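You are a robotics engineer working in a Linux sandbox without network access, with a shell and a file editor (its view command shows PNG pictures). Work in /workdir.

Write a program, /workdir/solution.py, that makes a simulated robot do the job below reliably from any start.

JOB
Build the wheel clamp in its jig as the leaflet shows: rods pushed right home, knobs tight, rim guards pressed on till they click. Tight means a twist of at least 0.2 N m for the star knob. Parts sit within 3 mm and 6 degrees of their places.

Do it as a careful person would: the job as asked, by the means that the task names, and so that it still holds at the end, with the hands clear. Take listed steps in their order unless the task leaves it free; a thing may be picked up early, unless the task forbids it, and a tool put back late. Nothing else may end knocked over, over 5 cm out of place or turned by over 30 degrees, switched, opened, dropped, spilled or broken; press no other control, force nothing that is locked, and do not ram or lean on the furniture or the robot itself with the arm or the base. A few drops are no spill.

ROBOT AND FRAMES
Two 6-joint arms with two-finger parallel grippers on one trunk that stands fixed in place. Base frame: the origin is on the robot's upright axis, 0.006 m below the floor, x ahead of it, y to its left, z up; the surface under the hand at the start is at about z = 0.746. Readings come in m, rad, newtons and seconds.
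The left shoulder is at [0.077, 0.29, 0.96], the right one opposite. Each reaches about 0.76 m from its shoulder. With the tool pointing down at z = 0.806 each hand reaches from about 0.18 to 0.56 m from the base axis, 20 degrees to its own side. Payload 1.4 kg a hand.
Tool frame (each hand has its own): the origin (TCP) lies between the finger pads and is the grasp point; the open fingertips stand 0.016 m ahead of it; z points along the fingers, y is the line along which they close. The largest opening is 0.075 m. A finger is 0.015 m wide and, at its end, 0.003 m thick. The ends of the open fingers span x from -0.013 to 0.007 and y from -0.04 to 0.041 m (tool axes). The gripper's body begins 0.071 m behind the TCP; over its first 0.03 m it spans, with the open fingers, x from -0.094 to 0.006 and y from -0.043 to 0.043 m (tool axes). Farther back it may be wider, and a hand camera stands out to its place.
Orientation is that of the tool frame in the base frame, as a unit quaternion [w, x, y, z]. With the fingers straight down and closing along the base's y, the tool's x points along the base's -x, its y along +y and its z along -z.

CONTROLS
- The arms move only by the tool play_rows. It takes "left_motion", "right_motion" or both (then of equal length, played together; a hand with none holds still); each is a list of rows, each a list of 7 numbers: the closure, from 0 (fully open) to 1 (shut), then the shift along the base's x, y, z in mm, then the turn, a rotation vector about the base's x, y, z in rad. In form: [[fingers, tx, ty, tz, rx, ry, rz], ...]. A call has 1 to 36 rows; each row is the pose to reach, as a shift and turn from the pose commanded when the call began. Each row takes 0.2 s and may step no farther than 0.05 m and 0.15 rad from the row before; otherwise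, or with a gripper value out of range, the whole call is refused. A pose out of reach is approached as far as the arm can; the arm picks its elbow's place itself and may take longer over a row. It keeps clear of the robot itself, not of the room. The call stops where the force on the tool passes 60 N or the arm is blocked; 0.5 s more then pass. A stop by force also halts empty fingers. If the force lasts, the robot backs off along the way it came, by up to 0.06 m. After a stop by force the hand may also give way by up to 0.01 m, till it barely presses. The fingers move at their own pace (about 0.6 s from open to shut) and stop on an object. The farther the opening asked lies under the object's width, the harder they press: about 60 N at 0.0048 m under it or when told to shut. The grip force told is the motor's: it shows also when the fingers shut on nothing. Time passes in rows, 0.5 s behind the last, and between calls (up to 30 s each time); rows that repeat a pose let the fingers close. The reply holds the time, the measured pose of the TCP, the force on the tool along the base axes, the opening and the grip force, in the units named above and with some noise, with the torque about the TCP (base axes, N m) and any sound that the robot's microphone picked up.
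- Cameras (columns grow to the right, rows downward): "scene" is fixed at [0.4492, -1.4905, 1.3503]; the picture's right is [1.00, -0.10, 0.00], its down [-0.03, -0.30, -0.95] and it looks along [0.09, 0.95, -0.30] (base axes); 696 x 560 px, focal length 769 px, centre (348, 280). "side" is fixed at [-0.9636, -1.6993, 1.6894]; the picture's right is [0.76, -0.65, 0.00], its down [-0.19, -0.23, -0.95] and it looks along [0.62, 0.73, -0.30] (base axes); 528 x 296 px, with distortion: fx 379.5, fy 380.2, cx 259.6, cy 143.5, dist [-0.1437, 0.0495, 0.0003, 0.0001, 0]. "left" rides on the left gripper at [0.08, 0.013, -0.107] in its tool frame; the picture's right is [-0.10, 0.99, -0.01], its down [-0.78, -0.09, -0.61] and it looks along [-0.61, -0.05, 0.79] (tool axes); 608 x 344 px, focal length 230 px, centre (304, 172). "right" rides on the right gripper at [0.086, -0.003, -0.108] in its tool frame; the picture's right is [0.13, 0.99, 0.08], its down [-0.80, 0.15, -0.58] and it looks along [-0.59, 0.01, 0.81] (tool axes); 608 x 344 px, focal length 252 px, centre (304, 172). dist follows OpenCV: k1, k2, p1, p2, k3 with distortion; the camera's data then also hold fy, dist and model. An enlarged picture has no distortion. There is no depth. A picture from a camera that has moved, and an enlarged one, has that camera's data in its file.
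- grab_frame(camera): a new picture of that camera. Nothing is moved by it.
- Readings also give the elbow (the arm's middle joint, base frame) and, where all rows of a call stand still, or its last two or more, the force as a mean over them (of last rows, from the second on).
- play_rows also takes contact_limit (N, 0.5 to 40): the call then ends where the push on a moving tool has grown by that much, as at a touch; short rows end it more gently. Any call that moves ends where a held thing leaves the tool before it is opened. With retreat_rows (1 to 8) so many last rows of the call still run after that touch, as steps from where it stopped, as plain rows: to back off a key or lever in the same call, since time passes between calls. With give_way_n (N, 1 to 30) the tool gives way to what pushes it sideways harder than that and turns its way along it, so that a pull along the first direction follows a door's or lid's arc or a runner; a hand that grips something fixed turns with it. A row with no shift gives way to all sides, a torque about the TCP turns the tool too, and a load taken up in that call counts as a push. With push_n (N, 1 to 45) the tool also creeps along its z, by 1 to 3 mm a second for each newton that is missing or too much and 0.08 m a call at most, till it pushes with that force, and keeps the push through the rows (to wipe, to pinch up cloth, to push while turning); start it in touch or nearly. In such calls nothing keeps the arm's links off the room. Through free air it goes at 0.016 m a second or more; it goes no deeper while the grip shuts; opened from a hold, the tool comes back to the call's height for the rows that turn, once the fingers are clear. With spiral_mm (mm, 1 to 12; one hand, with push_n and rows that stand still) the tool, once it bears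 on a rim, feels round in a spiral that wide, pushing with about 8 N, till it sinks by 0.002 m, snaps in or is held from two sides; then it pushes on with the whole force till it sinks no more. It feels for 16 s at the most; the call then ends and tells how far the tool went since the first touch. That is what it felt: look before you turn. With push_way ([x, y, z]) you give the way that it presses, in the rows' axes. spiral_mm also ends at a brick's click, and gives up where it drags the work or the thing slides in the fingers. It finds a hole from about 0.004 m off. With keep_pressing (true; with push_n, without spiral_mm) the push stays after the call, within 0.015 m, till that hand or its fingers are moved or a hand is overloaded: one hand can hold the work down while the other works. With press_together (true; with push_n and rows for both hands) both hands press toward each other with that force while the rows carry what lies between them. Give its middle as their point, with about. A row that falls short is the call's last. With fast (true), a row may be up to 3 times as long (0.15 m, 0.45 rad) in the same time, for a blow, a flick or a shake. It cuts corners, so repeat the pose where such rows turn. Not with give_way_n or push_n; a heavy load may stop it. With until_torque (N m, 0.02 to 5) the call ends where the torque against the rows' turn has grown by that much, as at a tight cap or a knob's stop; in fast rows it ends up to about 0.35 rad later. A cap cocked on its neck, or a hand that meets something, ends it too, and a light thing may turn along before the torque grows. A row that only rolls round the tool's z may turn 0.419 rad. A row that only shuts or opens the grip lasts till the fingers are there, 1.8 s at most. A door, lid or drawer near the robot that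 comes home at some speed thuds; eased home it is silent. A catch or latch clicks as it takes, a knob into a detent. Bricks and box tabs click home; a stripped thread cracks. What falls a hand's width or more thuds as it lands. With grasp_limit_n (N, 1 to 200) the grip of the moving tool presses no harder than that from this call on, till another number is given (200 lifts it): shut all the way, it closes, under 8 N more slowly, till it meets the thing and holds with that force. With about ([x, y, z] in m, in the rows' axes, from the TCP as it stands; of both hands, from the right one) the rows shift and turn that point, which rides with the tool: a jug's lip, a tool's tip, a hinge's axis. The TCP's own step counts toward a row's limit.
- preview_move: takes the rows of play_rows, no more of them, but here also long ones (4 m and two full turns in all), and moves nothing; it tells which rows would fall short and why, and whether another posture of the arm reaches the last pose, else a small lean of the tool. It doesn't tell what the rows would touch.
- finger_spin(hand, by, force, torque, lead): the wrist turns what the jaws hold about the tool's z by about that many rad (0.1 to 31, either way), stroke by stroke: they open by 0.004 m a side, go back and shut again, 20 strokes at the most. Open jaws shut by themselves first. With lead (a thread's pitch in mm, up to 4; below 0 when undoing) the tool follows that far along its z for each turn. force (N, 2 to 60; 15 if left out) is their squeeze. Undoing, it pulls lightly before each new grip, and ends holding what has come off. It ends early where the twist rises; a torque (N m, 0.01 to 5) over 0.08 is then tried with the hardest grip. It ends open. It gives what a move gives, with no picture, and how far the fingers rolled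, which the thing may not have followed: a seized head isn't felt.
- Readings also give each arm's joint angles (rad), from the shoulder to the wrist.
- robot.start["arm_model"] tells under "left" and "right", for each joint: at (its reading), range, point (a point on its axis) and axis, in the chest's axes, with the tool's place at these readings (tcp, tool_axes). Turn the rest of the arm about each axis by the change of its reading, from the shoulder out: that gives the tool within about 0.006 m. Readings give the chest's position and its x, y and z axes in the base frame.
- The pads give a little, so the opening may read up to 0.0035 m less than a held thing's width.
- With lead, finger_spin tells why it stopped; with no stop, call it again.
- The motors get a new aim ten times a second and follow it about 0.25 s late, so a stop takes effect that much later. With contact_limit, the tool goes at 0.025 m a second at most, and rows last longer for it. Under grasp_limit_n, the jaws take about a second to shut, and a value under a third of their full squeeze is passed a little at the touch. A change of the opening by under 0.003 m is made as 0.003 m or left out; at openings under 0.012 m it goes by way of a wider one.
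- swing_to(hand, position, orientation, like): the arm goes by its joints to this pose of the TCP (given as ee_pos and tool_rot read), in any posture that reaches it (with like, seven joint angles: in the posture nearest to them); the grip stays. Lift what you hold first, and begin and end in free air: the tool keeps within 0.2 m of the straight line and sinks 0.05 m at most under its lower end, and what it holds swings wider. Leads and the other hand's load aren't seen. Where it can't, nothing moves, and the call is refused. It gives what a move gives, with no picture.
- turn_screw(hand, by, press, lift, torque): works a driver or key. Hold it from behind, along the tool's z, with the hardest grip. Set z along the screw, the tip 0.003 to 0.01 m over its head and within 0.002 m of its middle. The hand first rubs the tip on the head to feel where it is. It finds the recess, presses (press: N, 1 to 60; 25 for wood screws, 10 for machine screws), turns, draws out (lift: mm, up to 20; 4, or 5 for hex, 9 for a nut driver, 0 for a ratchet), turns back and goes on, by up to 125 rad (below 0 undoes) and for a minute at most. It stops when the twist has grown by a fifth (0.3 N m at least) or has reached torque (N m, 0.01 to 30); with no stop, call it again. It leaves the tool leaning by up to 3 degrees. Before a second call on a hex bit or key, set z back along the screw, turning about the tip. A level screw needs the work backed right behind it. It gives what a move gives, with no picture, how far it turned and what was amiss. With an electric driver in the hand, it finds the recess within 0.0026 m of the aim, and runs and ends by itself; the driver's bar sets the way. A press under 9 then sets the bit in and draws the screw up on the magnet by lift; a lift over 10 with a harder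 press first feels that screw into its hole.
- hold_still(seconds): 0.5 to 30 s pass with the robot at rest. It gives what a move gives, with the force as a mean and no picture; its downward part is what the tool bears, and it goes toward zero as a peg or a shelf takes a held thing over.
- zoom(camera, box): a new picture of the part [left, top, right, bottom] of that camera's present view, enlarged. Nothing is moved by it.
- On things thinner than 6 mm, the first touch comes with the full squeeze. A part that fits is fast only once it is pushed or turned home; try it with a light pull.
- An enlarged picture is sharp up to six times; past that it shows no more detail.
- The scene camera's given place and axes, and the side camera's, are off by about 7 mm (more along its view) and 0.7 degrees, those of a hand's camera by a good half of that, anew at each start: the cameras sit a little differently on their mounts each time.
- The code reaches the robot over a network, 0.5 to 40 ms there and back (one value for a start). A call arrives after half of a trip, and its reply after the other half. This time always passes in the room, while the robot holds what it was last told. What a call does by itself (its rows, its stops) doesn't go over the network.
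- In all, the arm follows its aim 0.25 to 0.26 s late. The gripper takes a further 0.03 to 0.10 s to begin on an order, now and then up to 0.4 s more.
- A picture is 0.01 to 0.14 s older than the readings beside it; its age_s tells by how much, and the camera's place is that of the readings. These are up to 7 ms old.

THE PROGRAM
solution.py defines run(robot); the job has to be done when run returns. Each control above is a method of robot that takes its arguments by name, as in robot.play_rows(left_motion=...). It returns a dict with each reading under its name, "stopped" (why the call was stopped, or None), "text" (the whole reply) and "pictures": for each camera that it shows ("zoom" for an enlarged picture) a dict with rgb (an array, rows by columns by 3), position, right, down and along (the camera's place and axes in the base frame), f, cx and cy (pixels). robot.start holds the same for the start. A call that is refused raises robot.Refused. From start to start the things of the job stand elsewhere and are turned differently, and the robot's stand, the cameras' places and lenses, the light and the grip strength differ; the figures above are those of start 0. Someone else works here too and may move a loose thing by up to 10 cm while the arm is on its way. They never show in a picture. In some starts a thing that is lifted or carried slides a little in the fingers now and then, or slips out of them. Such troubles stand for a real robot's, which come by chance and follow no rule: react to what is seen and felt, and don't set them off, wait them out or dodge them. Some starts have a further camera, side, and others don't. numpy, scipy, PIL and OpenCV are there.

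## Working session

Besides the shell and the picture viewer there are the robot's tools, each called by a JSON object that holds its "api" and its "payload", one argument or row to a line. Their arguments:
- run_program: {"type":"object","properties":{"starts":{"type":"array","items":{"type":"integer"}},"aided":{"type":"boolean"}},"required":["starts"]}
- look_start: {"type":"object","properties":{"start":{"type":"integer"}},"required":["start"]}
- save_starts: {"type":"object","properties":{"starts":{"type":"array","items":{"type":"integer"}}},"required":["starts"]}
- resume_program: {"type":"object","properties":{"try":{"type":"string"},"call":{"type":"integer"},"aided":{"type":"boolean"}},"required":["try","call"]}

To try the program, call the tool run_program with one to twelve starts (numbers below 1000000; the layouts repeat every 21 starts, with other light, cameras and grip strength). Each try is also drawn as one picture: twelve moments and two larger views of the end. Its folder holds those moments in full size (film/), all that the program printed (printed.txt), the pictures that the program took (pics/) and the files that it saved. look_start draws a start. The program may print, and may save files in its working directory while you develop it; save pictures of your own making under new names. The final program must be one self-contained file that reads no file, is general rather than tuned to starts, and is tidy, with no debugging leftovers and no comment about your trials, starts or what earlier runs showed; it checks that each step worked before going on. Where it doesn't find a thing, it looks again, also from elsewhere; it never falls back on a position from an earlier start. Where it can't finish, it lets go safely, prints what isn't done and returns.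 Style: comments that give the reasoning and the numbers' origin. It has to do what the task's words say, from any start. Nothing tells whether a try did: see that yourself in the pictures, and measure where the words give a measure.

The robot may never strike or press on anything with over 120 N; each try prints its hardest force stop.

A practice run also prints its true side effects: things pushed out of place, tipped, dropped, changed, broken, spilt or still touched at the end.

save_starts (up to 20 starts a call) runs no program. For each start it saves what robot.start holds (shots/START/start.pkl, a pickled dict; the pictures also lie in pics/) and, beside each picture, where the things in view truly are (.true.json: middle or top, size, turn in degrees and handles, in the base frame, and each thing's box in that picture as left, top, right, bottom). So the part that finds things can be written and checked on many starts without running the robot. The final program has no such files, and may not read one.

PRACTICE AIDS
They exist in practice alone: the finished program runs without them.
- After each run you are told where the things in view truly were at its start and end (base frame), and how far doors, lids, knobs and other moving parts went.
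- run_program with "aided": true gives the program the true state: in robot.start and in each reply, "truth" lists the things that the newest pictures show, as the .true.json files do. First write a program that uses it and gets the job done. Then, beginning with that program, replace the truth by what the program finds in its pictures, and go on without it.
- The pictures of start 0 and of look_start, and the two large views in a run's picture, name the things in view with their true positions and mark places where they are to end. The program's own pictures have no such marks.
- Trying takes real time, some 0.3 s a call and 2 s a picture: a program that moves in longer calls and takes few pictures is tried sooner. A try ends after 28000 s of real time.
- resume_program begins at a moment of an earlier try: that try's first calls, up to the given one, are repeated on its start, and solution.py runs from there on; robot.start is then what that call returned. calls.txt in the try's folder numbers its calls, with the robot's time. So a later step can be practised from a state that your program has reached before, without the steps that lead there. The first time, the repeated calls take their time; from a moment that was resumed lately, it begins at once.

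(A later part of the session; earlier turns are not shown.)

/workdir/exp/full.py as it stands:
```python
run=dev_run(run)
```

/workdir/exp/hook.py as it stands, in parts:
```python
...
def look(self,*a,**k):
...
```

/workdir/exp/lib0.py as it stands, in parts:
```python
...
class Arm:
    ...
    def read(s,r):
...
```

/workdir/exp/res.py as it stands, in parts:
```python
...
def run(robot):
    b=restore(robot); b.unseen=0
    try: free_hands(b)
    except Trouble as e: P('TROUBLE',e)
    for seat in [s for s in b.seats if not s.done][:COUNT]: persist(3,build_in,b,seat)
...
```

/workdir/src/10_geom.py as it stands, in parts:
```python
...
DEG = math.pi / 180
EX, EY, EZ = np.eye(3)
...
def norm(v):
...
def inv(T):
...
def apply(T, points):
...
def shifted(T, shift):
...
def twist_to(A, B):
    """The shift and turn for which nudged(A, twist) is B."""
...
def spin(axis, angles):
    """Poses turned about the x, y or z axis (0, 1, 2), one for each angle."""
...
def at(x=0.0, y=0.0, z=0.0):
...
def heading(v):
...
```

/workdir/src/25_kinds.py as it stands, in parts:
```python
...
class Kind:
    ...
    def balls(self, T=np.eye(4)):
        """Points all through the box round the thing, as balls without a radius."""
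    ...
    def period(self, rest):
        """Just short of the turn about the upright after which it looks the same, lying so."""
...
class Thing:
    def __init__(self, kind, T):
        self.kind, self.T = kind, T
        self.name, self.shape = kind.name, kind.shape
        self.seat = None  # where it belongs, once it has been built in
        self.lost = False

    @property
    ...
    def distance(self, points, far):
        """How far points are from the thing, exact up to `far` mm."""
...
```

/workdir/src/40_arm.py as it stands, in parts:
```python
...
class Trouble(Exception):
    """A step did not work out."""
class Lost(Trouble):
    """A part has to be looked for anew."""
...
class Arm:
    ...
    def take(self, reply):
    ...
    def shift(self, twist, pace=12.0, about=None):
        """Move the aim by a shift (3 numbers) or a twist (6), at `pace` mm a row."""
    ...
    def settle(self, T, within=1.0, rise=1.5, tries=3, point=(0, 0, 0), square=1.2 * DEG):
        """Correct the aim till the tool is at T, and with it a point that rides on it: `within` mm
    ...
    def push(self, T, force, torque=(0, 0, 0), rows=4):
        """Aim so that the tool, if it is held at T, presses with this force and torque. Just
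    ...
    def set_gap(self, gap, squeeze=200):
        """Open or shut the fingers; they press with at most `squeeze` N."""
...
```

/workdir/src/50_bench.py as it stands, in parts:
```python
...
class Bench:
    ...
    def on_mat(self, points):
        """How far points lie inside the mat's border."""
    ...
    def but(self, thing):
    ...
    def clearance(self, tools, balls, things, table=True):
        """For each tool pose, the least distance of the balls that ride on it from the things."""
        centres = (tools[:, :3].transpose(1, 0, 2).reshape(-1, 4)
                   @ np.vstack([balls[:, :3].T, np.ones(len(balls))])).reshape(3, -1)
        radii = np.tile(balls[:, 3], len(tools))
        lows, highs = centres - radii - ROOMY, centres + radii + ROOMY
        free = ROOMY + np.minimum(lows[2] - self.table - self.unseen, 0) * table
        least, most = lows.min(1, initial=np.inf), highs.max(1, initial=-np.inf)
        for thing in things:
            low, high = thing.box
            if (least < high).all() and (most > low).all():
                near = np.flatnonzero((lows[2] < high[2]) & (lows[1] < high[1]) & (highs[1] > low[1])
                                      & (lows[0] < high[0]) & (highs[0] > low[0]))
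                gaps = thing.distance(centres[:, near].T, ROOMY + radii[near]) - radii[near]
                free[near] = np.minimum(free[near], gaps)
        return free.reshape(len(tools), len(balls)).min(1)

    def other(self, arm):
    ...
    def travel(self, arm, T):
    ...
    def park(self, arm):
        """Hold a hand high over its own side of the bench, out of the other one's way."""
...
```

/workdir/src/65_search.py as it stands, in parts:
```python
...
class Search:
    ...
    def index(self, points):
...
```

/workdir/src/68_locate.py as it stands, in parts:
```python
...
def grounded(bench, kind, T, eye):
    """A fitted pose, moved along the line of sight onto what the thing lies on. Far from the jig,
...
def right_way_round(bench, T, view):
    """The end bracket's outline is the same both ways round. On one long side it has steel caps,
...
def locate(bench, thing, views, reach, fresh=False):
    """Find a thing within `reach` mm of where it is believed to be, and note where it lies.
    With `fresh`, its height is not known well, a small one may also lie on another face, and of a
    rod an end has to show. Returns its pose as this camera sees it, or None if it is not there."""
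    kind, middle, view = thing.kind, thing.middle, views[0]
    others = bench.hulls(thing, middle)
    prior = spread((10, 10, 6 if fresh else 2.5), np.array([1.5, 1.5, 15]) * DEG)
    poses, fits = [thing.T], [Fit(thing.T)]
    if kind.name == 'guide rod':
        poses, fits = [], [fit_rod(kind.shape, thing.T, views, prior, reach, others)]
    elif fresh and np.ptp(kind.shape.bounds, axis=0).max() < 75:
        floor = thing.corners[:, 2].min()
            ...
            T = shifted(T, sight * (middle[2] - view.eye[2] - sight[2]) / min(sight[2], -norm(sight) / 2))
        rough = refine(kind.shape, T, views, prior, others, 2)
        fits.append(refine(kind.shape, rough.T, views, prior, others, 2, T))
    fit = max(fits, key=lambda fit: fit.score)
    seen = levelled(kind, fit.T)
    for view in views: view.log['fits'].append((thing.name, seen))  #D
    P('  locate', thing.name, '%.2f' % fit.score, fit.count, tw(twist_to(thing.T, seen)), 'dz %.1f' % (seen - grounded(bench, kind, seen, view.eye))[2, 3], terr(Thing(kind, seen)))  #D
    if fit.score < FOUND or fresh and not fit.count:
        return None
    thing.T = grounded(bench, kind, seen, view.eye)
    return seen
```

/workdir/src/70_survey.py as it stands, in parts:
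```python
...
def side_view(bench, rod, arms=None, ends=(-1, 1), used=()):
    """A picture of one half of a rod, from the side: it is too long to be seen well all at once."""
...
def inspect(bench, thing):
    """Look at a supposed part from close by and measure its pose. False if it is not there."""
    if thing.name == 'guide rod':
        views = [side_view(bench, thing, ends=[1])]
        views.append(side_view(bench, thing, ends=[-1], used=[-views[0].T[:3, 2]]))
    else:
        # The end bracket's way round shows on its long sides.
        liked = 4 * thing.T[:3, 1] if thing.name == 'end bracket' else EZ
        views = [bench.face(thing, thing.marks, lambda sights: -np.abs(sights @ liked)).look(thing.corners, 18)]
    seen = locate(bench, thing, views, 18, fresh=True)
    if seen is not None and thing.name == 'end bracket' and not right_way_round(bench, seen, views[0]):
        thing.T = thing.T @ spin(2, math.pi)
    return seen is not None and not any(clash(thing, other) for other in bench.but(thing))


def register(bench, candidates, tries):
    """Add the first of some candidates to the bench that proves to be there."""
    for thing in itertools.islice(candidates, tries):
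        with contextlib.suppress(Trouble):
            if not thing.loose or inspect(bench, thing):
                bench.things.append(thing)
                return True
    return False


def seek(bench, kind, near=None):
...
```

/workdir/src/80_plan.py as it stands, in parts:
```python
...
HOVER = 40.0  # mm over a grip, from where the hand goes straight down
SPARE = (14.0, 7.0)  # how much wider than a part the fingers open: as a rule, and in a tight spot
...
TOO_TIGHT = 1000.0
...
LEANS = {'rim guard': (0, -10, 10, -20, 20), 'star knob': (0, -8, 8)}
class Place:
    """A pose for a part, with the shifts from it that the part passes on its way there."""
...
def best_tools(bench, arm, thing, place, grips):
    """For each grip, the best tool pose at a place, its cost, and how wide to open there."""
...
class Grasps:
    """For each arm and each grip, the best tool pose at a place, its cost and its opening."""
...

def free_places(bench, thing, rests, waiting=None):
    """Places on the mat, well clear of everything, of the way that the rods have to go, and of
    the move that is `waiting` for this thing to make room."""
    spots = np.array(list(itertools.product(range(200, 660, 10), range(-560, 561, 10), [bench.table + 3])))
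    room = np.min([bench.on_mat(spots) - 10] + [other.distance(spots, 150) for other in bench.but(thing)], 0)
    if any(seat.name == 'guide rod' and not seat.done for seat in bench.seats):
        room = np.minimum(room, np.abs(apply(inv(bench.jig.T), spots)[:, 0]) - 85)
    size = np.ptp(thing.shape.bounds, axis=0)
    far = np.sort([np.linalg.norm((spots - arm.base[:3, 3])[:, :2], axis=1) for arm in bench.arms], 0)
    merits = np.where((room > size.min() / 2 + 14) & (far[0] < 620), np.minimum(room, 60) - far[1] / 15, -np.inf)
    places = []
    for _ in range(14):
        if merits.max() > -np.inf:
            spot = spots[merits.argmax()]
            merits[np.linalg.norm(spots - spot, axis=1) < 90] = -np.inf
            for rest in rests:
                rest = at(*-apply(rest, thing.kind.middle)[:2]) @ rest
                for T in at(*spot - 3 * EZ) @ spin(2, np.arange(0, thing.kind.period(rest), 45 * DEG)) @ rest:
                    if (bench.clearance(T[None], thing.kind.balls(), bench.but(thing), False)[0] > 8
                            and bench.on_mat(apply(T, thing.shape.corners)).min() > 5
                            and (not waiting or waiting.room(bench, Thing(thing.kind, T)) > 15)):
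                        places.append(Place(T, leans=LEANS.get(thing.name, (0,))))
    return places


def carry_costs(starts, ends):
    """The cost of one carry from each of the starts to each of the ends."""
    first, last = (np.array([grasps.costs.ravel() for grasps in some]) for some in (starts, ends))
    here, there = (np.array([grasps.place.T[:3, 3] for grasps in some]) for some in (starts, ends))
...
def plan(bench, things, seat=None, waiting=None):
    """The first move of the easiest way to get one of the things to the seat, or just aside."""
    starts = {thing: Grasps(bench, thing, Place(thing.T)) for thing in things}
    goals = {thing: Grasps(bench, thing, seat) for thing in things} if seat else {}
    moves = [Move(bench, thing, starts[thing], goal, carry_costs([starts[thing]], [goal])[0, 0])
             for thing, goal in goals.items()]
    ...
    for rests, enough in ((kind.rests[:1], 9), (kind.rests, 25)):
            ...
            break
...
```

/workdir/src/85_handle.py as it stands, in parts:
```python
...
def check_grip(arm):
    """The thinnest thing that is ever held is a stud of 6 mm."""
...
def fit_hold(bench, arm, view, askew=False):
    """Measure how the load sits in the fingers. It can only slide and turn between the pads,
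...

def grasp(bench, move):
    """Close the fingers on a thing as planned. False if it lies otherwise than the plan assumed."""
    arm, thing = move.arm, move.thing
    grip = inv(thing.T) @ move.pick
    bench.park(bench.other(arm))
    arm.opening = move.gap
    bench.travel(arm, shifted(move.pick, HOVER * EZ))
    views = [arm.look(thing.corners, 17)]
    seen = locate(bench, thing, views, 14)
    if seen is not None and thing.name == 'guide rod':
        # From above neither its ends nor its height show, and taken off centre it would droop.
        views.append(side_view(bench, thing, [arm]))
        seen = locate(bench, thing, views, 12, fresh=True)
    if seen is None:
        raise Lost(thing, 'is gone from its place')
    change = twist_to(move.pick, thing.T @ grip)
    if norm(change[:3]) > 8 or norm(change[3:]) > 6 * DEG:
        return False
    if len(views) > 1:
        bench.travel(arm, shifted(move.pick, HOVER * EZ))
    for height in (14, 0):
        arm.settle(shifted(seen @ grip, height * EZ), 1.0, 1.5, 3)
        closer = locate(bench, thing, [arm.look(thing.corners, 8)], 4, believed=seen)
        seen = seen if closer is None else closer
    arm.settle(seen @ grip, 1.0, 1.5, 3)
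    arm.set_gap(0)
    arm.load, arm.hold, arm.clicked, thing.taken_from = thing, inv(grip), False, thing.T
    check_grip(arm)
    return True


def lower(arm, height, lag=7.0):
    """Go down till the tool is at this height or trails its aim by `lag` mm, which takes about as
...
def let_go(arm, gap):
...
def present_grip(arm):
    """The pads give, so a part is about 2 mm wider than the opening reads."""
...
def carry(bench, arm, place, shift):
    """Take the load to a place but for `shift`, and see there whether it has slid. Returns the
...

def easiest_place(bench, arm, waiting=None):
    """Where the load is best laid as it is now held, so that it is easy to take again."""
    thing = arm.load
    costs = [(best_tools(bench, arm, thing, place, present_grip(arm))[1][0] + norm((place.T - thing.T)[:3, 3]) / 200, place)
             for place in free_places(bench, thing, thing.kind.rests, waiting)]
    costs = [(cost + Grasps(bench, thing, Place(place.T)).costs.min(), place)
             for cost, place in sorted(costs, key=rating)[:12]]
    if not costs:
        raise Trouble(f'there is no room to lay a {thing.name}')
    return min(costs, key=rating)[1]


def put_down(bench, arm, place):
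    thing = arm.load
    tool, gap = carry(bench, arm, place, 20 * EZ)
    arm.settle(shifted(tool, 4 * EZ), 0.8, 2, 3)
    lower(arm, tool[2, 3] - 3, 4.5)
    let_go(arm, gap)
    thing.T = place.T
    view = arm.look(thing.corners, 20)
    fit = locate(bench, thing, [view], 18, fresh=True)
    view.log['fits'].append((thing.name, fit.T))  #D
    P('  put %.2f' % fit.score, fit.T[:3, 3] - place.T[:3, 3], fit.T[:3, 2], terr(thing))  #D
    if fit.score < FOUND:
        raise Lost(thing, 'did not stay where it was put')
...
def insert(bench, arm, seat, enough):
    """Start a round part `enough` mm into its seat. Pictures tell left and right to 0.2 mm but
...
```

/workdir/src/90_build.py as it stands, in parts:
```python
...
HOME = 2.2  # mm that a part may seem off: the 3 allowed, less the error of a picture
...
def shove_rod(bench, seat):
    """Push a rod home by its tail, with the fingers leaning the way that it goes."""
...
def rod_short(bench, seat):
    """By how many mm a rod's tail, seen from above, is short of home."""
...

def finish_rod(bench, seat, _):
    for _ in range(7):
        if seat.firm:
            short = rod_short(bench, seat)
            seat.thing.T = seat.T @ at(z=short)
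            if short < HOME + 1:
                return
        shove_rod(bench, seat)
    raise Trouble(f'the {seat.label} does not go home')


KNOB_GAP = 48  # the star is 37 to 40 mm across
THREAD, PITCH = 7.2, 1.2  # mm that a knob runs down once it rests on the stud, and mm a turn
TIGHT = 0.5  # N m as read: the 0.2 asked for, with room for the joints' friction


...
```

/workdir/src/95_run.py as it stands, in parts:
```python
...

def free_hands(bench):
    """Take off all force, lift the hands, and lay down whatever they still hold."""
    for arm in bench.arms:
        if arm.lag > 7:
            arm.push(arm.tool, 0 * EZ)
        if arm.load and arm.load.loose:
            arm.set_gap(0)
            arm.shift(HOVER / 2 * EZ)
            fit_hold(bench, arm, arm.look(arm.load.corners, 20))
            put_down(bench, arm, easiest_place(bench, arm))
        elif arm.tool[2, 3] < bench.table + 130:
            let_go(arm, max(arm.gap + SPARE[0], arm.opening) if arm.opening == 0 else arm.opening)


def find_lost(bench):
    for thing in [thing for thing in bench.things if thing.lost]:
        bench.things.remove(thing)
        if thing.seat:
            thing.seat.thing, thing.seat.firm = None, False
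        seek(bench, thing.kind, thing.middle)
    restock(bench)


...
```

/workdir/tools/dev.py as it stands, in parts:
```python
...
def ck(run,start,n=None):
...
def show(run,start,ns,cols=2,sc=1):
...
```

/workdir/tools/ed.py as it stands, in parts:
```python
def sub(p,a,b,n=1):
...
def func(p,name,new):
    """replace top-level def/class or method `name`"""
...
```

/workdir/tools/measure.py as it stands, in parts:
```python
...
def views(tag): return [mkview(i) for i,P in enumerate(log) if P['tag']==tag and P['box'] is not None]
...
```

```bash
cd /workdir && python3 - <<'E'
import sys; sys.path.insert(0,'tools')
from ed import *
sub('68_',"""        return None
    thing.T = grounded(bench, kind, seen, view.eye)
    return seen""","""        return False
    thing.T = grounded(bench, kind, seen, view.eye) if fresh else seen
    return True""")
sub('68_',"""    \"\"\"Find a thing within `reach` mm of where it is believed to be, and note where it lies.
    With `fresh`, its height is not known well, a small one may also lie on another face, and of a
    rod an end has to show. Returns its pose as this camera sees it, or None if it is not there.\"\"\"""","""    \"\"\"Measure the pose of a thing; False if it is not within `reach` mm of where it is believed to
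    be. With `fresh`, its height is not known well, a small one may also lie on another face, and
    of a rod an end has to show.\"\"\"""")
sub('70_',"""    seen = locate(bench, thing, views, 18, fresh=True)
    if seen is not None and thing.name == 'end bracket' and not right_way_round(bench, seen, views[0]):
        thing.T = thing.T @ spin(2, math.pi)
    return seen is not None and not""","""    found = locate(bench, thing, views, 18, fresh=True)
    if found and thing.name == 'end bracket' and not right_way_round(bench, thing.T, views[0]):
        thing.T = thing.T @ spin(2, math.pi)
    return found and not""")
func('85_','grasp','''
def grasp(bench, move):
    """Close the fingers on a thing as planned. False if it lies otherwise than the plan assumed."""
    arm, thing = move.arm, move.thing
    grip, thing.origin = inv(thing.T) @ move.pick, Place(thing.T)
    bench.park(bench.other(arm))
    arm.opening = move.gap
    bench.travel(arm, shifted(move.pick, HOVER * EZ))
    view = arm.look(thing.corners, 17)
    found = locate(bench, thing, [view], 14)
    if found and thing.name == 'guide rod':
        # From above neither its ends nor its height show, and taken off centre it would droop.
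        found = locate(bench, thing, [view, side_view(bench, thing, [arm])], 12, fresh=True)
    if not found:
        raise Lost(thing, 'is gone from its place')
    change = twist_to(move.pick, thing.T @ grip)
    if norm(change[:2]) > 7 or abs(change[2]) > 6 or norm(change[3:]) > 6 * DEG:
        return False
    if thing.name == 'guide rod':
        bench.travel(arm, shifted(move.pick, HOVER * EZ))
    for height in (14, 0):
        arm.settle(shifted(thing.T @ grip, height * EZ), 1.0, 1.5, 3)
        locate(bench, thing, [arm.look(thing.corners, 8)], 4)
    arm.settle(thing.T @ grip, 1.0, 1.5, 3)
    arm.set_gap(0)
    arm.load, arm.hold, arm.clicked = thing, inv(grip), False
    check_grip(arm)
    return True
''')
sub('25_',"        self.lost = False\n","        self.origin = None  # where it was last taken from\n        self.lost = False\n")
func('85_','easiest_place','''
def easiest_place(bench, arm, waiting=None):
    """Where the load is best laid as it is now held, so that it is easy to take again."""
    thing = arm.load
    costs = [(best_tools(bench, arm, thing, place, present_grip(arm))[1][0] + norm((place.T - thing.T)[:3, 3]) / 200, place)
             for place in free_places(bench, thing, thing.kind.rests, waiting)]
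    costs = [(cost + Grasps(bench, thing, Place(place.T)).costs.min(), place)
             for cost, place in sorted(costs, key=rating)[:12]]
    return min([(TOO_TIGHT, thing.origin)] + costs, key=rating)[1]
''')
func('85_','put_down','''
def put_down(bench, arm, place):
    thing = arm.load
    tool, gap = carry(bench, arm, place, 20 * EZ)
    arm.settle(shifted(tool, 7 * EZ), 1.5, 2, 3)
    lower(arm, tool[2, 3] - 3, 4.5)
    thing.T = place.T
    let_go(arm, gap)
    # Whether a rod has stayed shows only from the side, and is seen to when it is taken again.
    if thing.name != 'guide rod' and not locate(bench, thing, [arm.look(thing.corners, 20)], 18, fresh=True):
        raise Lost(thing, 'did not stay where it was put')
''')
func('80_','free_places','''
def free_places(bench, thing, rests, waiting=None):
    """Places on the mat, well clear of everything, of the way that the rods have to go, and of
    the move that is `waiting` for this thing to make room. Those near both arms come first."""
    grid = np.stack(np.meshgrid(range(100, 900, 10), range(-800, 801, 10), [bench.table + 3], indexing='ij'), -1)
    spots, kind = grid.reshape(-1, 3), thing.kind
    room = np.min([bench.on_mat(spots) - 10] + [other.distance(spots, 150) for other in bench.but(thing)], 0)
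    if thing.name != 'guide rod' and any(seat.name == 'guide rod' and not seat.done for seat in bench.seats):
        across, along, _ = apply(inv(bench.jig.T), spots).T
        room = np.minimum(room, np.maximum(np.abs(across) - 75, along))
    far = np.sort([np.linalg.norm((spots - arm.base[:3, 3])[:, :2], axis=1) for arm in bench.arms], 0)
    places = []
    for rest in rests:
        rest = at(*-apply(rest, kind.middle)[:2]) @ rest
        for lying in spin(2, heading(bench.jig.T[:3, 0]) + np.arange(0, kind.period(rest), 45 * DEG)) @ rest:
            steps = np.unique(np.round(kind.balls(lying)[:, :2] / 10).astype(int) @ [grid.shape[1], 1])
            least = room.take(np.arange(len(spots))[:, None] + steps, mode='clip').min(1)
            merits = np.where((least > 12) & (far[0] < 620), np.minimum(least, 45) - far[1] / 15, -np.inf)
            for _ in range(12):
                if merits.max() > -np.inf:
                    spot = spots[merits.argmax()]
                    merits[np.linalg.norm(spots - spot, axis=1) < 80] = -np.inf
                    T = shifted(lying, spot - 3 * EZ)
                    if (bench.clearance(T[None], kind.balls(), bench.but(thing), False)[0] > 8
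                            and (not waiting or waiting.room(bench, Thing(kind, T)) > 15)):
                        places.append(Place(T, leans=LEANS.get(thing.name, (0,))))
    return places
''')
sub('80_',"""    starts = {thing: Grasps""","""    for thing in things:
        thing.T = grounded(bench, thing.kind, thing.T, thing.middle + EZ)
    starts = {thing: Grasps""")
func('90_','finish_rod','''
def finish_rod(bench, seat, _):
    last = math.inf
    for _ in range(6):
        if seat.firm:
            short = rod_short(bench, seat)
            seat.thing.T = seat.T @ at(z=short)
            # The brackets' play in their pockets makes a rod that is home seem up to 2 mm short.
            # Deep in the last bore nothing but its cap can stop it twice at the same spot.
            if short < HOME + 2 or last - 1 < short < 8:
                return
            last = short
        shove_rod(bench, seat)
    raise Trouble(f'the {seat.label} does not go home')
''')
func('95_','free_hands','''
def free_hands(bench):
    """Take off all force, lift the hands, and lay down whatever they still hold."""
    for arm in bench.arms:
        if arm.lag > 7:
            arm.push(arm.tool, 0 * EZ)
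        if arm.load and arm.load.loose:
            with contextlib.suppress(Trouble):
                arm.set_gap(0)
                check_grip(arm)
                arm.shift(HOVER / 2 * EZ)
                fit_hold(bench, arm, arm.look(arm.load.corners, 20))
                put_down(bench, arm, easiest_place(bench, arm))
        if arm.load:
            # As a last resort it is let down onto whatever lies under it.
            arm.load.lost = True
            with contextlib.suppress(Trouble):
                lower(arm, bench.table, 5)
            let_go(arm, arm.gap + SPARE[0])
        elif arm.tool[2, 3] < bench.table + 130:
            let_go(arm, arm.opening or arm.gap + SPARE[0])
''')
E
grep -n "locate(\|\.raw" src/*.py | grep -v "def "; python3 tools/build.py exp/hook.py exp/full.py; cat > /tmp/t.py <<'E'
import sys; sys.path.insert(0,'tools')
from dev import *
for st,n,name,k in ((16,387,'end bracket',0),(16,139,'end bracket',0),(6,409,'guide rod',4),(6,434,'guide rod',4)):
    b=ck('028',st,n); t=time.time()
    m=plan(b,[t for t in b.things if t.name==name and t.loose],b.seats[k]); print(m.cost,m.arm.side,m.place and m.place.T[:3,3],time.time()-t)
b=ck('028',3,271); print(easiest_place(b,b.arms[0]).T[:3])
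E
python3 /tmp/t.py
```

```text
src/70_survey.py:62:    found = locate(bench, thing, views, 18, fresh=True)
src/85_handle.py:48:    found = locate(bench, thing, [view], 14)
src/85_handle.py:51:        found = locate(bench, thing, [view, side_view(bench, thing, [arm])], 12, fresh=True)
src/85_handle.py:61:        locate(bench, thing, [arm.look(thing.corners, 8)], 4)
src/85_handle.py:128:    if thing.name != 'guide rod' and not locate(bench, thing, [arm.look(thing.corners, 20)], 18, fresh=True):
2684 lines
7.166366999529656 left [498.67 350.09 726.28] 0.2547452449798584
9.268729207473328 left [498.67 350.09 726.28] 0.24872612953186035
4.172741142352186 right [577.01  88.25 783.87] 0.03714132308959961
9.634104922075082 left [ 500.   -130.    742.46] 0.42831921577453613
[[   0.      0.05   -1.    470.  ]
 [  -0.      1.      0.05 -580.  ]
 [   1.      0.      0.    757.62]]
```

```bash
cd /workdir && python3 - <<'E'
import sys; sys.path.insert(0,'tools')
from ed import *
sub('95_',"arm.load.lost = True","arm.load.lost |= arm.load.loose")
E
python3 tools/build.py exp/hook.py exp/full.py; cat > tools/sm <<'E'
#!/usr/bin/env python3
# sm RUN [START..]: one-line summary per start + troubles
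import sys,glob,re
a=sys.argv
for d in sorted(glob.glob(f'/workdir/runs/{a[1]}_start*'),key=lambda d:int(d.split('start')[1])):
    st=d.split('start')[1]
    if a[2:] and st not in a[2:]: continue
    s=open(d+'/printed.txt').read()
    ck=[m for m in re.findall(r'\[(\d+) (\d+)s\] CKPT (.*)',s) if m[2]!='trouble']
    end=re.search(r'\[(\d+) (\d+)s\] end',s)
    print(f'== {st}: {len(ck)-1}/15 done; last',ck[-1] if ck else None,'end',end and end.groups(),'missed',s.count('MISSED'),'again',s.count('AGAIN'),'stir',s.count('STIR'),'snap',len(re.findall('snap|click',s)),'thud',s.count('thud'),'moves',s.count('] move'))
    T=re.findall(r'\[(\d+) \d+s\] TROUBLE (.*)',s); last=None; out=[]
    for n,t in T:
        if t.startswith('Traceback'):
            tb=s[s.index(f'[{n} '):]; tb=tb[tb.index('Traceback'):]; L=tb[:tb.index('CKPT')].strip().split('\n'); t=' '.join(x.strip() for x in L if x.startswith('  File'))[-45:]+' '+[x for x in L if 'Error' in x or 'Refused' in x][-1]
        if t!=last: out.append(f'{n} {t[:150]}')
        else: out[-1]+='+'
        last=t
    if out: print('    ',' | '.join(out[:9]))
E
chmod +x tools/sm
```

```text
2684 lines
```

{"api": "run_program", "payload": {
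  "starts": [1,2,3,4,5,6,7,16],
  "aided": true
}}

```text
start 1: the program ran to its end; ended at 1786 s after 1164 calls; force stops 0; side effects: none; picture: runs/029_start1/film.png
truly, at the start (base frame, m): end bracket middle [0.699, 0.428, 0.753], turned 97.0 degrees; head carriage middle [0.501, 0.58, 0.76], turned -75.0 degrees; sliding bracket middle [0.648, 0.597, 0.76], turned -31.0 degrees; guide rod middle [0.378, 0.202, 0.757], turned 175.0 degrees; guide rod middle [0.428, 0.198, 0.757], turned 175.0 degrees; clamp claw middle [0.461, 0.126, 0.77], turned -68.0 degrees; clamp claw middle [0.514, -0.215, 0.77], turned 114.0 degrees; clamp claw middle [0.49, -0.051, 0.77], turned -16.0 degrees; clamp claw middle [0.687, -0.219, 0.77], turned -6.0 degrees; star knob middle [0.729, 0.008, 0.752], turned -172.0 degrees; star knob middle [0.615, -0.188, 0.752], turned 137.0 degrees; rim guard middle [0.343, -0.008, 0.746], turned -115.0 degrees; rim guard middle [0.348, -0.141, 0.756], turned -103.0 degrees; rim guard middle [0.413, -0.299, 0.746], turned -109.0 degrees; rim guard middle [0.366, -0.336, 0.746], turned 6.0 degrees
truly, at the end (base frame, m): end bracket middle [0.581, 0.322, 0.787], turned -95.0 degrees; head carriage middle [0.569, 0.19, 0.794], turned -95.0 degrees; sliding bracket middle [0.558, 0.061, 0.794], turned -95.0 degrees; guide rod middle [0.607, 0.165, 0.786], turned 175.0 degrees; guide rod middle [0.527, 0.172, 0.786], turned 175.0 degrees; clamp claw middle [0.461, 0.126, 0.77], turned -68.0 degrees; clamp claw middle [0.334, -0.406, 0.77], turned 103.0 degrees; clamp claw middle [0.429, -0.017, 0.77], turned -18.0 degrees; clamp claw middle [0.687, -0.219, 0.77], turned -6.0 degrees; star knob middle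 [0.764, 0.032, 0.753], turned 126.0 degrees; star knob middle [0.569, 0.19, 0.818], turned 129.0 degrees; rim guard middle [0.343, -0.008, 0.746], turned -115.0 degrees; rim guard middle [0.348, -0.141, 0.756], turned -103.0 degrees; rim guard middle [0.413, -0.299, 0.746], turned -109.0 degrees; rim guard middle [0.366, -0.336, 0.746], turned 6.0 degrees

start 2: the program ran to its end; ended at 1055 s after 745 calls; force stops 0; side effects: none; picture: runs/029_start2/film.png
truly, at the start (base frame, m): end bracket middle [0.663, 0.159, 0.757], turned -19.0 degrees; head carriage middle [0.365, 0.48, 0.764], turned 179.0 degrees; sliding bracket middle [0.495, 0.393, 0.764], turned 158.0 degrees; guide rod middle [0.316, 0.148, 0.749], turned 180.0 degrees; guide rod middle [0.393, 0.106, 0.762], turned 177.0 degrees; clamp claw middle [0.545, 0.076, 0.781], turned -173.0 degrees; clamp claw middle [0.412, -0.452, 0.773], turned -79.0 degrees; clamp claw middle [0.452, -0.089, 0.773], turned 169.0 degrees; clamp claw middle [0.549, -0.273, 0.773], turned -98.0 degrees; star knob middle [0.666, -0.079, 0.757], turned -121.0 degrees; star knob middle [0.629, -0.147, 0.757], turned -159.0 degrees; rim guard middle [0.348, -0.1, 0.751], turned 137.0 degrees; rim guard middle [0.335, -0.235, 0.759], turned 8.0 degrees; rim guard middle [0.352, -0.193, 0.761], turned -94.0 degrees; rim guard middle [0.355, -0.266, 0.761], turned -115.0 degrees
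truly, at the end (base frame, m): end bracket middle [0.542, 0.243, 0.789], turned -92.0 degrees; head carriage middle [0.538, 0.12, 0.796], turned 88.0 degrees; sliding bracket middle [0.534, -0.001, 0.796], turned 88.0 degrees; guide rod middle [0.5, 0.101, 0.788], turned 178.0 degrees; guide rod middle [0.575, 0.098, 0.788], turned 178.0 degrees; clamp claw middle [0.434, 0.053, 0.773], turned -143.0 degrees; clamp claw middle [0.412, -0.452, 0.773], turned -79.0 degrees; clamp claw middle [0.452, -0.089, 0.773], turned 169.0 degrees; clamp claw middle [0.399, -0.091, 0.773], turned -101.0 degrees; star knob middle [0.534, -0.001, 0.827], turned -122.0 degrees; star knob middle [0.538, 0.12, 0.819], turned -167.0 degrees; rim guard middle [0.355, -0.266, 0.761], turned -115.0 degrees

start 3: the program ran to its end; ended at 1216 s after 793 calls; force stops 0; side effects: none; picture: runs/029_start3/film.png
truly, at the start (base frame, m): end bracket middle [0.612, 0.43, 0.765], turned 52.0 degrees; head carriage middle [0.437, 0.345, 0.772], turned -149.0 degrees; sliding bracket middle [0.6, 0.256, 0.772], turned 50.0 degrees; guide rod middle [0.316, 0.05, 0.756], turned 176.0 degrees; guide rod middle [0.402, 0.046, 0.765], turned -96.0 degrees; clamp claw middle [0.59, -0.262, 0.781], turned -141.0 degrees; clamp claw middle [0.473, -0.201, 0.781], turned -112.0 degrees; clamp claw middle [0.654, -0.119, 0.781], turned -106.0 degrees; clamp claw middle [0.489, -0.424, 0.781], turned -81.0 degrees; star knob middle [0.666, -0.065, 0.764], turned -10.0 degrees; star knob middle [0.475, -0.257, 0.764], turned 3.0 degrees; rim guard middle [0.309, -0.146, 0.759], turned 172.0 degrees; rim guard middle [0.327, -0.289, 0.768], turned -102.0 degrees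; rim guard middle [0.308, -0.385, 0.768], turned -52.0 degrees; rim guard middle [0.429, -0.501, 0.759], turned -145.0 degrees
truly, at the end (base frame, m): end bracket middle [0.543, 0.178, 0.798], turned -93.0 degrees; head carriage middle [0.535, 0.05, 0.805], turned -94.0 degrees; sliding bracket middle [0.528, -0.076, 0.805], turned 87.0 degrees; guide rod middle [0.495, 0.031, 0.797], turned -3.0 degrees; guide rod middle [0.573, 0.027, 0.797], turned -3.0 degrees; clamp claw middle [0.59, -0.262, 0.781], turned -141.0 degrees; clamp claw middle [0.41, 0.0, 0.781], turned -120.0 degrees; clamp claw middle [0.539, -0.174, 0.781], turned -107.0 degrees; clamp claw middle [0.38, -0.119, 0.781], turned -102.0 degrees; star knob middle [0.528, -0.076, 0.836], turned -2.0 degrees; star knob middle [0.535, 0.05, 0.829], turned -89.0 degrees; rim guard middle [0.309, -0.146, 0.759], turned 172.0 degrees; rim guard middle [0.327, -0.289, 0.768], turned -102.0 degrees; rim guard middle [0.308, -0.385, 0.768], turned -52.0 degrees; rim guard middle [0.429, -0.501, 0.759], turned -145.0 degrees

start 4: the program ran to its end; ended at 847 s after 605 calls; force stops 0; side effects: none; picture: runs/029_start4/film.png
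truly, at the start (base frame, m): end bracket middle [0.589, 0.362, 0.765], turned 127.0 degrees; head carriage middle [0.345, 0.383, 0.772], turned -112.0 degrees; sliding bracket middle [0.49, 0.254, 0.772], turned -75.0 degrees; guide rod middle [0.34, -0.002, 0.77], turned -174.0 degrees; guide rod middle [0.389, 0.002, 0.77], turned -174.0 degrees; clamp claw middle [0.504, -0.222, 0.782], turned 77.0 degrees; clamp claw middle [0.506, 0.088, 0.79], turned -122.0 degrees; clamp claw middle [0.324, -0.207, 0.782], turned -36.0 degrees; clamp claw middle [0.606, -0.345, 0.782], turned -101.0 degrees; star knob middle [0.624, -0.193, 0.765], turned 124.0 degrees; star knob middle [0.383, -0.467, 0.773], turned -78.0 degrees; rim guard middle [0.372, -0.212, 0.759], turned 107.0 degrees; rim guard middle [0.332, -0.316, 0.759], turned -109.0 degrees; rim guard middle [0.385, -0.333, 0.767], turned 92.0 degrees; rim guard middle [0.679, -0.294, 0.759], turned 105.0 degrees
truly, at the end (base frame, m): end bracket middle [0.518, 0.149, 0.798], turned -84.0 degrees; head carriage middle [0.531, 0.022, 0.805], turned -84.0 degrees; sliding bracket middle [0.543, -0.104, 0.805], turned -84.0 degrees; guide rod middle [0.494, -0.004, 0.798], turned -177.0 degrees; guide rod middle [0.571, 0.004, 0.798], turned 6.0 degrees; clamp claw middle [0.412, -0.162, 0.782], turned 82.0 degrees; clamp claw middle [0.506, 0.088, 0.79], turned -122.0 degrees; clamp claw middle [0.324, -0.207, 0.782], turned -36.0 degrees; clamp claw middle [0.328, 0.224, 0.782], turned -75.0 degrees; star knob middle [0.531, 0.022, 0.835], turned 136.0 degrees; star knob middle [0.383, -0.467, 0.773], turned -78.0 degrees; rim guard middle [0.372, -0.212, 0.759], turned 107.0 degrees; rim guard middle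 [0.332, -0.316, 0.759], turned -109.0 degrees; rim guard middle [0.385, -0.333, 0.767], turned 92.0 degrees; rim guard middle [0.679, -0.294, 0.759], turned 105.0 degrees

start 5: the program ran to its end; ended at 637 s after 418 calls; force stops 0; side effects: none; picture: runs/029_start5/film.png
truly, at the start (base frame, m): end bracket middle [0.659, 0.376, 0.76], turned 57.0 degrees; head carriage middle [0.408, 0.387, 0.767], turned -74.0 degrees; sliding bracket middle [0.556, 0.562, 0.767], turned -85.0 degrees; guide rod middle [0.318, 0.176, 0.751], turned 176.0 degrees; guide rod middle [0.431, 0.132, 0.751], turned -178.0 degrees; clamp claw middle [0.536, -0.213, 0.776], turned -132.0 degrees; clamp claw middle [0.516, -0.386, 0.776], turned 48.0 degrees; clamp claw middle [0.666, -0.199, 0.776], turned 79.0 degrees; clamp claw middle [0.574, -0.06, 0.776], turned 80.0 degrees; star knob middle [0.632, -0.118, 0.76], turned -147.0 degrees; star knob middle [0.504, -0.115, 0.76], turned 111.0 degrees; rim guard middle [0.355, -0.185, 0.762], turned 11.0 degrees; rim guard middle [0.297, -0.166, 0.754], turned -158.0 degrees; rim guard middle [0.354, -0.271, 0.762], turned 87.0 degrees; rim guard middle [0.311, -0.35, 0.754], turned 58.0 degrees
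truly, at the end (base frame, m): end bracket middle [0.545, 0.299, 0.792], turned -91.0 degrees; head carriage middle [0.543, 0.174, 0.799], turned -91.0 degrees; sliding bracket middle [0.541, 0.051, 0.799], turned -91.0 degrees; guide rod middle [0.58, 0.152, 0.792], turned 179.0 degrees; guide rod middle [0.464, 0.101, 0.751], turned -1.0 degrees; clamp claw middle [0.536, -0.213, 0.776], turned -132.0 degrees; clamp claw middle [0.516, -0.386, 0.776], turned 48.0 degrees; clamp claw middle [0.666, -0.199, 0.776], turned 79.0 degrees; clamp claw middle [0.37, -0.002, 0.776], turned 76.0 degrees; star knob middle [0.632, -0.118, 0.76], turned -147.0 degrees; star knob middle [0.504, -0.115, 0.76], turned 111.0 degrees; rim guard middle [0.355, -0.185, 0.762], turned 11.0 degrees; rim guard middle [0.297, -0.166, 0.754], turned -158.0 degrees; rim guard middle [0.354, -0.271, 0.762], turned 87.0 degrees; rim guard middle [0.311, -0.35, 0.754], turned 58.0 degrees

start 6: the program ran to its end; ended at 1441 s after 900 calls; force stops 0; side effects: none; picture: runs/029_start6/film.png
truly, at the start (base frame, m): end bracket middle [0.54, 0.393, 0.756], turned -16.0 degrees; head carriage middle [0.416, 0.374, 0.762], turned -170.0 degrees; sliding bracket middle [0.73, 0.433, 0.762], turned -16.0 degrees; guide rod middle [0.387, 0.071, 0.747], turned -179.0 degrees; guide rod middle [0.514, 0.073, 0.747], turned 180.0 degrees; clamp claw middle [0.713, -0.314, 0.772], turned -150.0 degrees; clamp claw middle [0.441, -0.183, 0.779], turned 71.0 degrees; clamp claw middle [0.772, -0.239, 0.772], turned 0.0 degrees; clamp claw middle [0.55, -0.311, 0.772], turned -13.0 degrees; star knob middle [0.755, -0.068, 0.755], turned 93.0 degrees; star knob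 middle [0.637, -0.154, 0.755], turned -152.0 degrees; rim guard middle [0.382, -0.226, 0.749], turned -109.0 degrees; rim guard middle [0.428, -0.308, 0.757], turned -65.0 degrees; rim guard middle [0.394, -0.28, 0.749], turned -104.0 degrees; rim guard middle [0.43, -0.474, 0.749], turned 134.0 degrees
truly, at the end (base frame, m): end bracket middle [0.611, 0.234, 0.788], turned -89.0 degrees; head carriage middle [0.613, 0.109, 0.794], turned 90.0 degrees; sliding bracket middle [0.615, -0.014, 0.794], turned -89.0 degrees; guide rod middle [0.651, 0.088, 0.787], turned 1.0 degrees; guide rod middle [0.575, 0.087, 0.787], turned -179.0 degrees; clamp claw middle [0.713, -0.314, 0.772], turned -150.0 degrees; clamp claw middle [0.441, -0.183, 0.779], turned 71.0 degrees; clamp claw middle [0.772, -0.239, 0.772], turned 0.0 degrees; clamp claw middle [0.55, -0.311, 0.772], turned -13.0 degrees; star knob middle [0.766, -0.062, 0.755], turned 85.0 degrees; star knob middle [0.613, 0.109, 0.818], turned -85.0 degrees; rim guard middle [0.382, -0.226, 0.749], turned -109.0 degrees; rim guard middle [0.428, -0.308, 0.757], turned -65.0 degrees; rim guard middle [0.394, -0.28, 0.749], turned -104.0 degrees; rim guard middle [0.43, -0.474, 0.749], turned 134.0 degrees

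start 7: the program ran to its end; ended at 1831 s after 1310 calls; force stops 0; side effects: none; picture: runs/029_start7/film.png
truly, at the start (base frame, m): end bracket middle [0.582, 0.305, 0.746], turned -35.0 degrees; head carriage middle [0.273, 0.255, 0.753], turned -16.0 degrees; sliding bracket middle [0.413, 0.311, 0.753], turned -124.0 degrees; guide rod middle [0.296, -0.057, 0.751], turned -176.0 degrees; guide rod middle [0.378, -0.088, 0.737], turned -177.0 degrees; clamp claw middle [0.518, -0.403, 0.763], turned 116.0 degrees; clamp claw middle [0.483, -0.468, 0.763], turned 171.0 degrees; clamp claw middle [0.625, -0.152, 0.763], turned 33.0 degrees; clamp claw middle [0.254, -0.19, 0.763], turned -53.0 degrees; star knob middle [0.546, -0.24, 0.746], turned 65.0 degrees; star knob middle [0.602, -0.294, 0.746], turned -46.0 degrees; rim guard middle [0.265, -0.276, 0.74], turned 158.0 degrees; rim guard middle [0.314, -0.281, 0.74], turned -94.0 degrees; rim guard middle [0.34, -0.479, 0.75], turned -99.0 degrees; rim guard middle [0.421, -0.552, 0.74], turned 39.0 degrees
truly, at the end (base frame, m): end bracket middle [0.478, 0.089, 0.779], turned -86.0 degrees; head carriage middle [0.487, -0.04, 0.786], turned -86.0 degrees; sliding bracket middle [0.495, -0.165, 0.786], turned 94.0 degrees; guide rod middle [0.527, -0.062, 0.779], turned -176.0 degrees; guide rod middle [0.449, -0.065, 0.779], turned 4.0 degrees; clamp claw middle [0.554, 0.092, 0.807], turned 180.0 degrees; clamp claw middle [0.571, -0.16, 0.807], turned 153.0 degrees; clamp claw middle [0.419, -0.17, 0.807], turned 56.0 degrees; clamp claw middle [0.402, 0.082, 0.807], turned -29.0 degrees; star knob middle [0.487, -0.04, 0.81], turned -83.0 degrees; star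 knob middle [0.495, -0.165, 0.81], turned 128.0 degrees; rim guard middle [0.419, -0.17, 0.839], turned 114.0 degrees; rim guard middle [0.571, -0.16, 0.839], turned -98.0 degrees; rim guard middle [0.402, 0.082, 0.839], turned -108.0 degrees

start 16: the program ran to its end; ended at 2056 s after 1515 calls; force stops 1, the hardest at 72 N; side effects: none; picture: runs/029_start16/film.png
truly, at the start (base frame, m): end bracket middle [0.69, 0.275, 0.745], turned 115.0 degrees; head carriage middle [0.402, 0.263, 0.752], turned 16.0 degrees; sliding bracket middle [0.569, 0.173, 0.752], turned 78.0 degrees; guide rod middle [0.3, 0.027, 0.737], turned 173.0 degrees; guide rod middle [0.403, -0.033, 0.737], turned 172.0 degrees; clamp claw middle [0.488, -0.415, 0.761], turned -168.0 degrees; clamp claw middle [0.539, -0.499, 0.761], turned 163.0 degrees; clamp claw middle [0.357, -0.265, 0.761], turned 153.0 degrees; clamp claw middle [0.33, -0.219, 0.761], turned -89.0 degrees; star knob middle [0.758, -0.387, 0.745], turned -74.0 degrees; star knob middle [0.472, -0.457, 0.745], turned -20.0 degrees; rim guard middle [0.289, -0.288, 0.739], turned -136.0 degrees; rim guard middle [0.322, -0.394, 0.747], turned -75.0 degrees; rim guard middle [0.323, -0.346, 0.749], turned -86.0 degrees; rim guard middle [0.279, -0.588, 0.739], turned 175.0 degrees
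truly, at the end (base frame, m): end bracket middle [0.524, 0.065, 0.777], turned -94.0 degrees; head carriage middle [0.516, -0.057, 0.784], turned 86.0 degrees; sliding bracket middle [0.508, -0.178, 0.784], turned 86.0 degrees; guide rod middle [0.552, -0.081, 0.776], turned -4.0 degrees; guide rod middle [0.477, -0.076, 0.776], turned 176.0 degrees; clamp claw middle [0.452, 0.069, 0.804], turned -158.0 degrees; clamp claw middle [0.596, 0.058, 0.804], turned -106.0 degrees; clamp claw middle [0.436, -0.173, 0.804], turned 150.0 degrees; clamp claw middle [0.581, -0.183, 0.804], turned -106.0 degrees; star knob middle [0.508, -0.178, 0.806], turned -40.0 degrees; star knob middle [0.516, -0.057, 0.806], turned -58.0 degrees; rim guard middle [0.436, -0.173, 0.834], turned 164.0 degrees; rim guard middle [0.596, 0.058, 0.835], turned -56.0 degrees; rim guard middle [0.58, -0.183, 0.835], turned 140.0 degrees
```

```bash
cd /workdir; tools/sm 029
```

```text
== 1: 6/15 done; last ('690', '1020', 'star knob of the head carriage') end ('1164', '1786') missed 1 again 0 stir 0 snap 0 thud 0 moves 13
     155 a end bracket did not stay where it was put | 233 a sliding bracket is gone from its place | 705 a star knob is not between the fingers | 856 a star knob was not found | 926 a star knob lies where no grip serves+ | 1086 a star knob was not found | 1163 a star knob lies where no grip serves
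== 2: 6/15 done; last ('702', '1005', 'star knob of the head carriage') end ('745', '1055') missed 2 again 0 stir 0 snap 0 thud 0 moves 12
     177 a end bracket did not stay where it was put | 289 the left arm did not get there (stopped in row 4 (left hand): the held thing left the tool; the commanded pose is now the measured one) | 742 out of the right arm's reach+++++
== 3: 6/15 done; last ('730', '1144', 'star knob of the head carriage') end ('793', '1216') missed 0 again 0 stir 0 snap 0 thud 0 moves 11
     792 out of the right arm's reach+++++
== 4: 5/15 done; last ('573', '810', 'near guide rod') end ('605', '847') missed 3 again 0 stir 0 snap 0 thud 0 moves 10
     605 out of the left arm's reach+++++
== 5: 4/15 done; last ('340', '496', 'far guide rod') end ('418', '637') missed 0 again 0 stir 0 snap 0 thud 0 moves 7
     157 a end bracket did not stay where it was put | 358 the right arm did not get there (stopped in row 6 (right hand): the held thing left the tool; the commanded pose is now the measured one) | 373 a guide rod lies where no grip serves++++
== 6: 6/15 done; last ('820', '1261', 'star knob of the head carriage') end ('900', '1441') missed 0 again 0 stir 0 snap 0 thud 0 moves 11
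     326 the left arm did not get there (stopped in row 7 (left hand): the held thing left the tool; the commanded pose is now the measured one) | 831 a star knob is not between the fingers+ | 869 a star knob lies where no grip serves+++
== 7: 15/15 done; last ('1309', '1824', 'rim guard on the near claw of the sliding bracket') end ('1310', '1831') missed 6 again 1 stir 0 snap 4 thud 0 moves 25
     962 out of the right arm's reach | 1200 a rim guard is not in its seat
== 16: 15/15 done; last ('1514', '2052', 'rim guard on the near claw of the sliding bracket') end ('1515', '2056') missed 5 again 7 stir 0 snap 1 thud 0 moves 26
     1016 the right arm did not get there (stopped in row 1 (right hand): the force on the tool passed its limit at 72 N (the readings are from after the stop);
```

```bash
cd /workdir && cat > tools/lg <<'E'
#!/bin/bash
# lg RUN START a b [grep] [width]
awk -v a=$3 -v b=$4 'match($0,/^\[[0-9]+/){n=substr($0,2,RLENGTH-1)+0} n>=a&&n<=b&&length($0)' /workdir/runs/$1_start$2/printed.txt | grep -v "^Trying\|CKPT trouble" | grep -E "${5:-.}" | sed -E 's/ [0-9]+s\]/]/; s/  +/ /g; s/\[ /[/g' | cut -c1-${6:-130}
E
chmod +x tools/lg; tools/lg 029 5 340 373; tools/tr 029 5 340 373 rod; echo; tools/lg 029 2 275 289;  echo; tools/lg 029 6 312 326; echo; tools/lg 029 2 170 177; sed -n '/^def finger_hulls/,$p' src/20_shapes.py
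```

```text
[340] host 0.48 294 [0.5 2.29 -0.11 -0.13 0.26 0.09]
[340] rod short 0.0 seen 2.7 score 0.78 1
[340] CKPT far guide rod
[340] move guide rod [428. 131. 749.] right 5.2 20 20 to near guide rod
[342] locate guide rod 0.61 1 [-0.92 6.77 -0. 0. -0. 0.82] dz -0.0 [-3.7 5.7 -1.7]
[344] locate guide rod 0.65 2 [0.37 -3.25 5.05 0. 0. 0.01] dz 0.0 [-3.3 2.5 3.4]
[349] locate guide rod 0.57 0 [1.13 0.06 0. 0. 0. -0. ] dz 0.0 [-2.2 2.5 3.4]
[352] locate guide rod 0.52 0 [0.14 0.01 -0. -0. -0. -0.14] dz 0.0 [-2.1 2.6 3.4]
 #358 play_rows ['stopped in row 6 (right hand): the held thing left the tool; the commanded pose is now the measured one']
[358] TROUBLE the right arm did not get there (stopped in row 6 (right hand): the held thing left the tool; the commanded pose is 
[373] locate guide rod 0.46 2 [7.24 -9.18 -1.81 2.57 -0.93 2.56] dz -2.1 [0.8 2. -3.8]
[373] TROUBLE a guide rod lies where no grip serves
340 r [([580, 152, 792], 179.0, 90), ([431, 132, 751], -178.0, 90)]
357 r [([580, 152, 792], 179.0, 90), ([431, 130, 783], -88.0, 79)]
363 r [([580, 152, 792], 179.0, 90), ([464, 101, 751], -1.0, 90)]

[277] locate sliding bracket 0.60 351 [-1.25 -1.31 0.84 0. 0. 0.13] dz 0.8 [-9.4 3.4 2.4]
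[279] locate sliding bracket 0.58 349 [0.19 -1.12 -0.16 -0. -0. -0.14] dz 0.7 [-9.2 2.3 2.3]
[283] locate sliding bracket 0.56 328 [0.17 -0.54 0.14 -0. -0. -0.06] dz 0.8 [-9. 1.7 2.4]
[288] hold 0.57 310 [0.51 0.04 -0.11 0.27 0.05 -0.08] gap 33.5
 #289 play_rows ['stopped in row 4 (left hand): the held thing left the tool; the commanded pose is now the measured one']
[289] TROUBLE the left arm did not get there (stopped in row 4 (left hand): the held thing left the tool; the commanded pose is no

[312] lower above 4.5 behind -0.1 [0.6 0.2 -1. ] [-3.79 -0.2 ]
[313] lower above 1.1 behind 1.1 [-1.4 -0.3 0.6] [-4.39 0.4 ]
[314] lower above 0.7 behind 2.0 [5.3 -0.8 5.4] [-4.39 0.6 ]
[315] lower above 0.2 behind 3.0 [3.8 -0.1 6.8] [-4.49 0.1 ]
[318] host 0.63 208 [-2.71 0.2 0.27 -0.06 -0.15 -0.11]
[318] seated 0.40 [-0.25 0.56 1.23 0.44 0.15 -0.32] [2.4 -1.1 -5.8]
[318] CKPT end bracket
[318] move head carriage [418. 371. 757.] left 5.8 30 30 to head carriage
[320] locate head carriage 0.41 394 [-2.37 0.32 1.77 0. -0. 0.08] dz 1.8 [-0.2 -2.3 -3.5]
[322] locate head carriage 0.49 391 [-0.15 -0.83 0.04 0. -0. -0.27] dz 1.8 [-0.4 -3.1 -3.5]
[324] locate head carriage 0.48 387 [-0.48 -0.21 0.16 0. -0. -0.06] dz 2.0 [-0.8 -3.3 -3.3]
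 #326 play_rows ['stopped in row 7 (left hand): the held thing left the tool; the commanded pose is now the measured one']
[326] TROUBLE the left arm did not get there (stopped in row 7 (left hand): the held thing left the tool; the commanded pose is no

[170] hold 0.33 290 [1.81 -0.22 -2.51 0.29 -0.05 0.45] gap 33.5
[171] lower above 9.6 behind -1.2 [-0.7 0.2 -3.4] [0.24 -0.22]
[172] lower above 5.1 behind 1.6 [-1. 1.5 4.8] [2.44 -0.22]
[173] lower above 3.2 behind 4.4 [-2.9 0.2 5.9] [5.44 -2.72]
[174] lower above 3.1 behind 5.9 [-0.9 0.2 6.2] [5.84 -3.22]
[177] locate end bracket 0.19 284 [13.5 -8.71 -0.82 -5.76 -0.94 0. ] dz -6.3 [-16.7 10.7 0.8]
[177] TROUBLE a end bracket did not stay where it was put
def finger_hulls(gap):
    """Solids round the fingers and the palm: what the camera cannot see past."""
    sections = np.array([[(7.3, 0, z), (7.3, thick, z), (far, 0, z), (far, 3, z)]
                         for z, far, thick in zip(FINGER_Z, FINGER_FAR, FINGER_THICK)])
    hulls = [Hull((sections[k:k + 2] + gap / 2 * EY) * [1, side, 1])
             for k in range(3) for side in (-1, 1)]
    return hulls + [Hull([rectangle(54, 64, z) - 41 * EX for z in (-90, -52)])]


def hand_balls(gap, mount):
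    """Balls (x, y, z, radius) that cover the fingers, the gripper's body and its camera."""
    balls = []
    for z in (15, 11, 6, 0, -7, -15, -25, -37, -50):
        radius = 1 + 0.08 * (15 - z)
        far, thick = np.interp(z, FINGER_Z, FINGER_FAR), np.interp(z, FINGER_Z, FINGER_THICK)
        inner, outer = gap / 2 + radius, gap / 2 + thick - radius / 2
        spots = [(6.5, inner), *np.linspace((6.5, outer), (far + 0.5, inner + 1), 3 + (z < 5))]
        balls += [(x, side * y, z, radius) for x, y in spots for side in (-1, 1)]
    for y in np.linspace(-1, 1, 5) * max(40, gap / 2 + 16):
        balls += [(x, y, z, 13) for x, z in ((-86, -64), (-55, -70), (-25, -70), (4, -64), (6, -90))]
    # The camera is a cube of 24 mm behind its lens, on a thin bracket from the wrist.
    balls += [(*p, 6) for p in apply(mount, list(itertools.product((-8, 8), (-8, 8), (-4, -22))))]
    balls += [(*p, 10) for p in np.linspace(apply(mount, (0, 22, -20)), (5, 0, -122), 4)]
    balls += [(-44, 0, -115, 38), (-44, 0, -170, 50), (-100, 0, -170, 40)]
    return np.array(balls)
```

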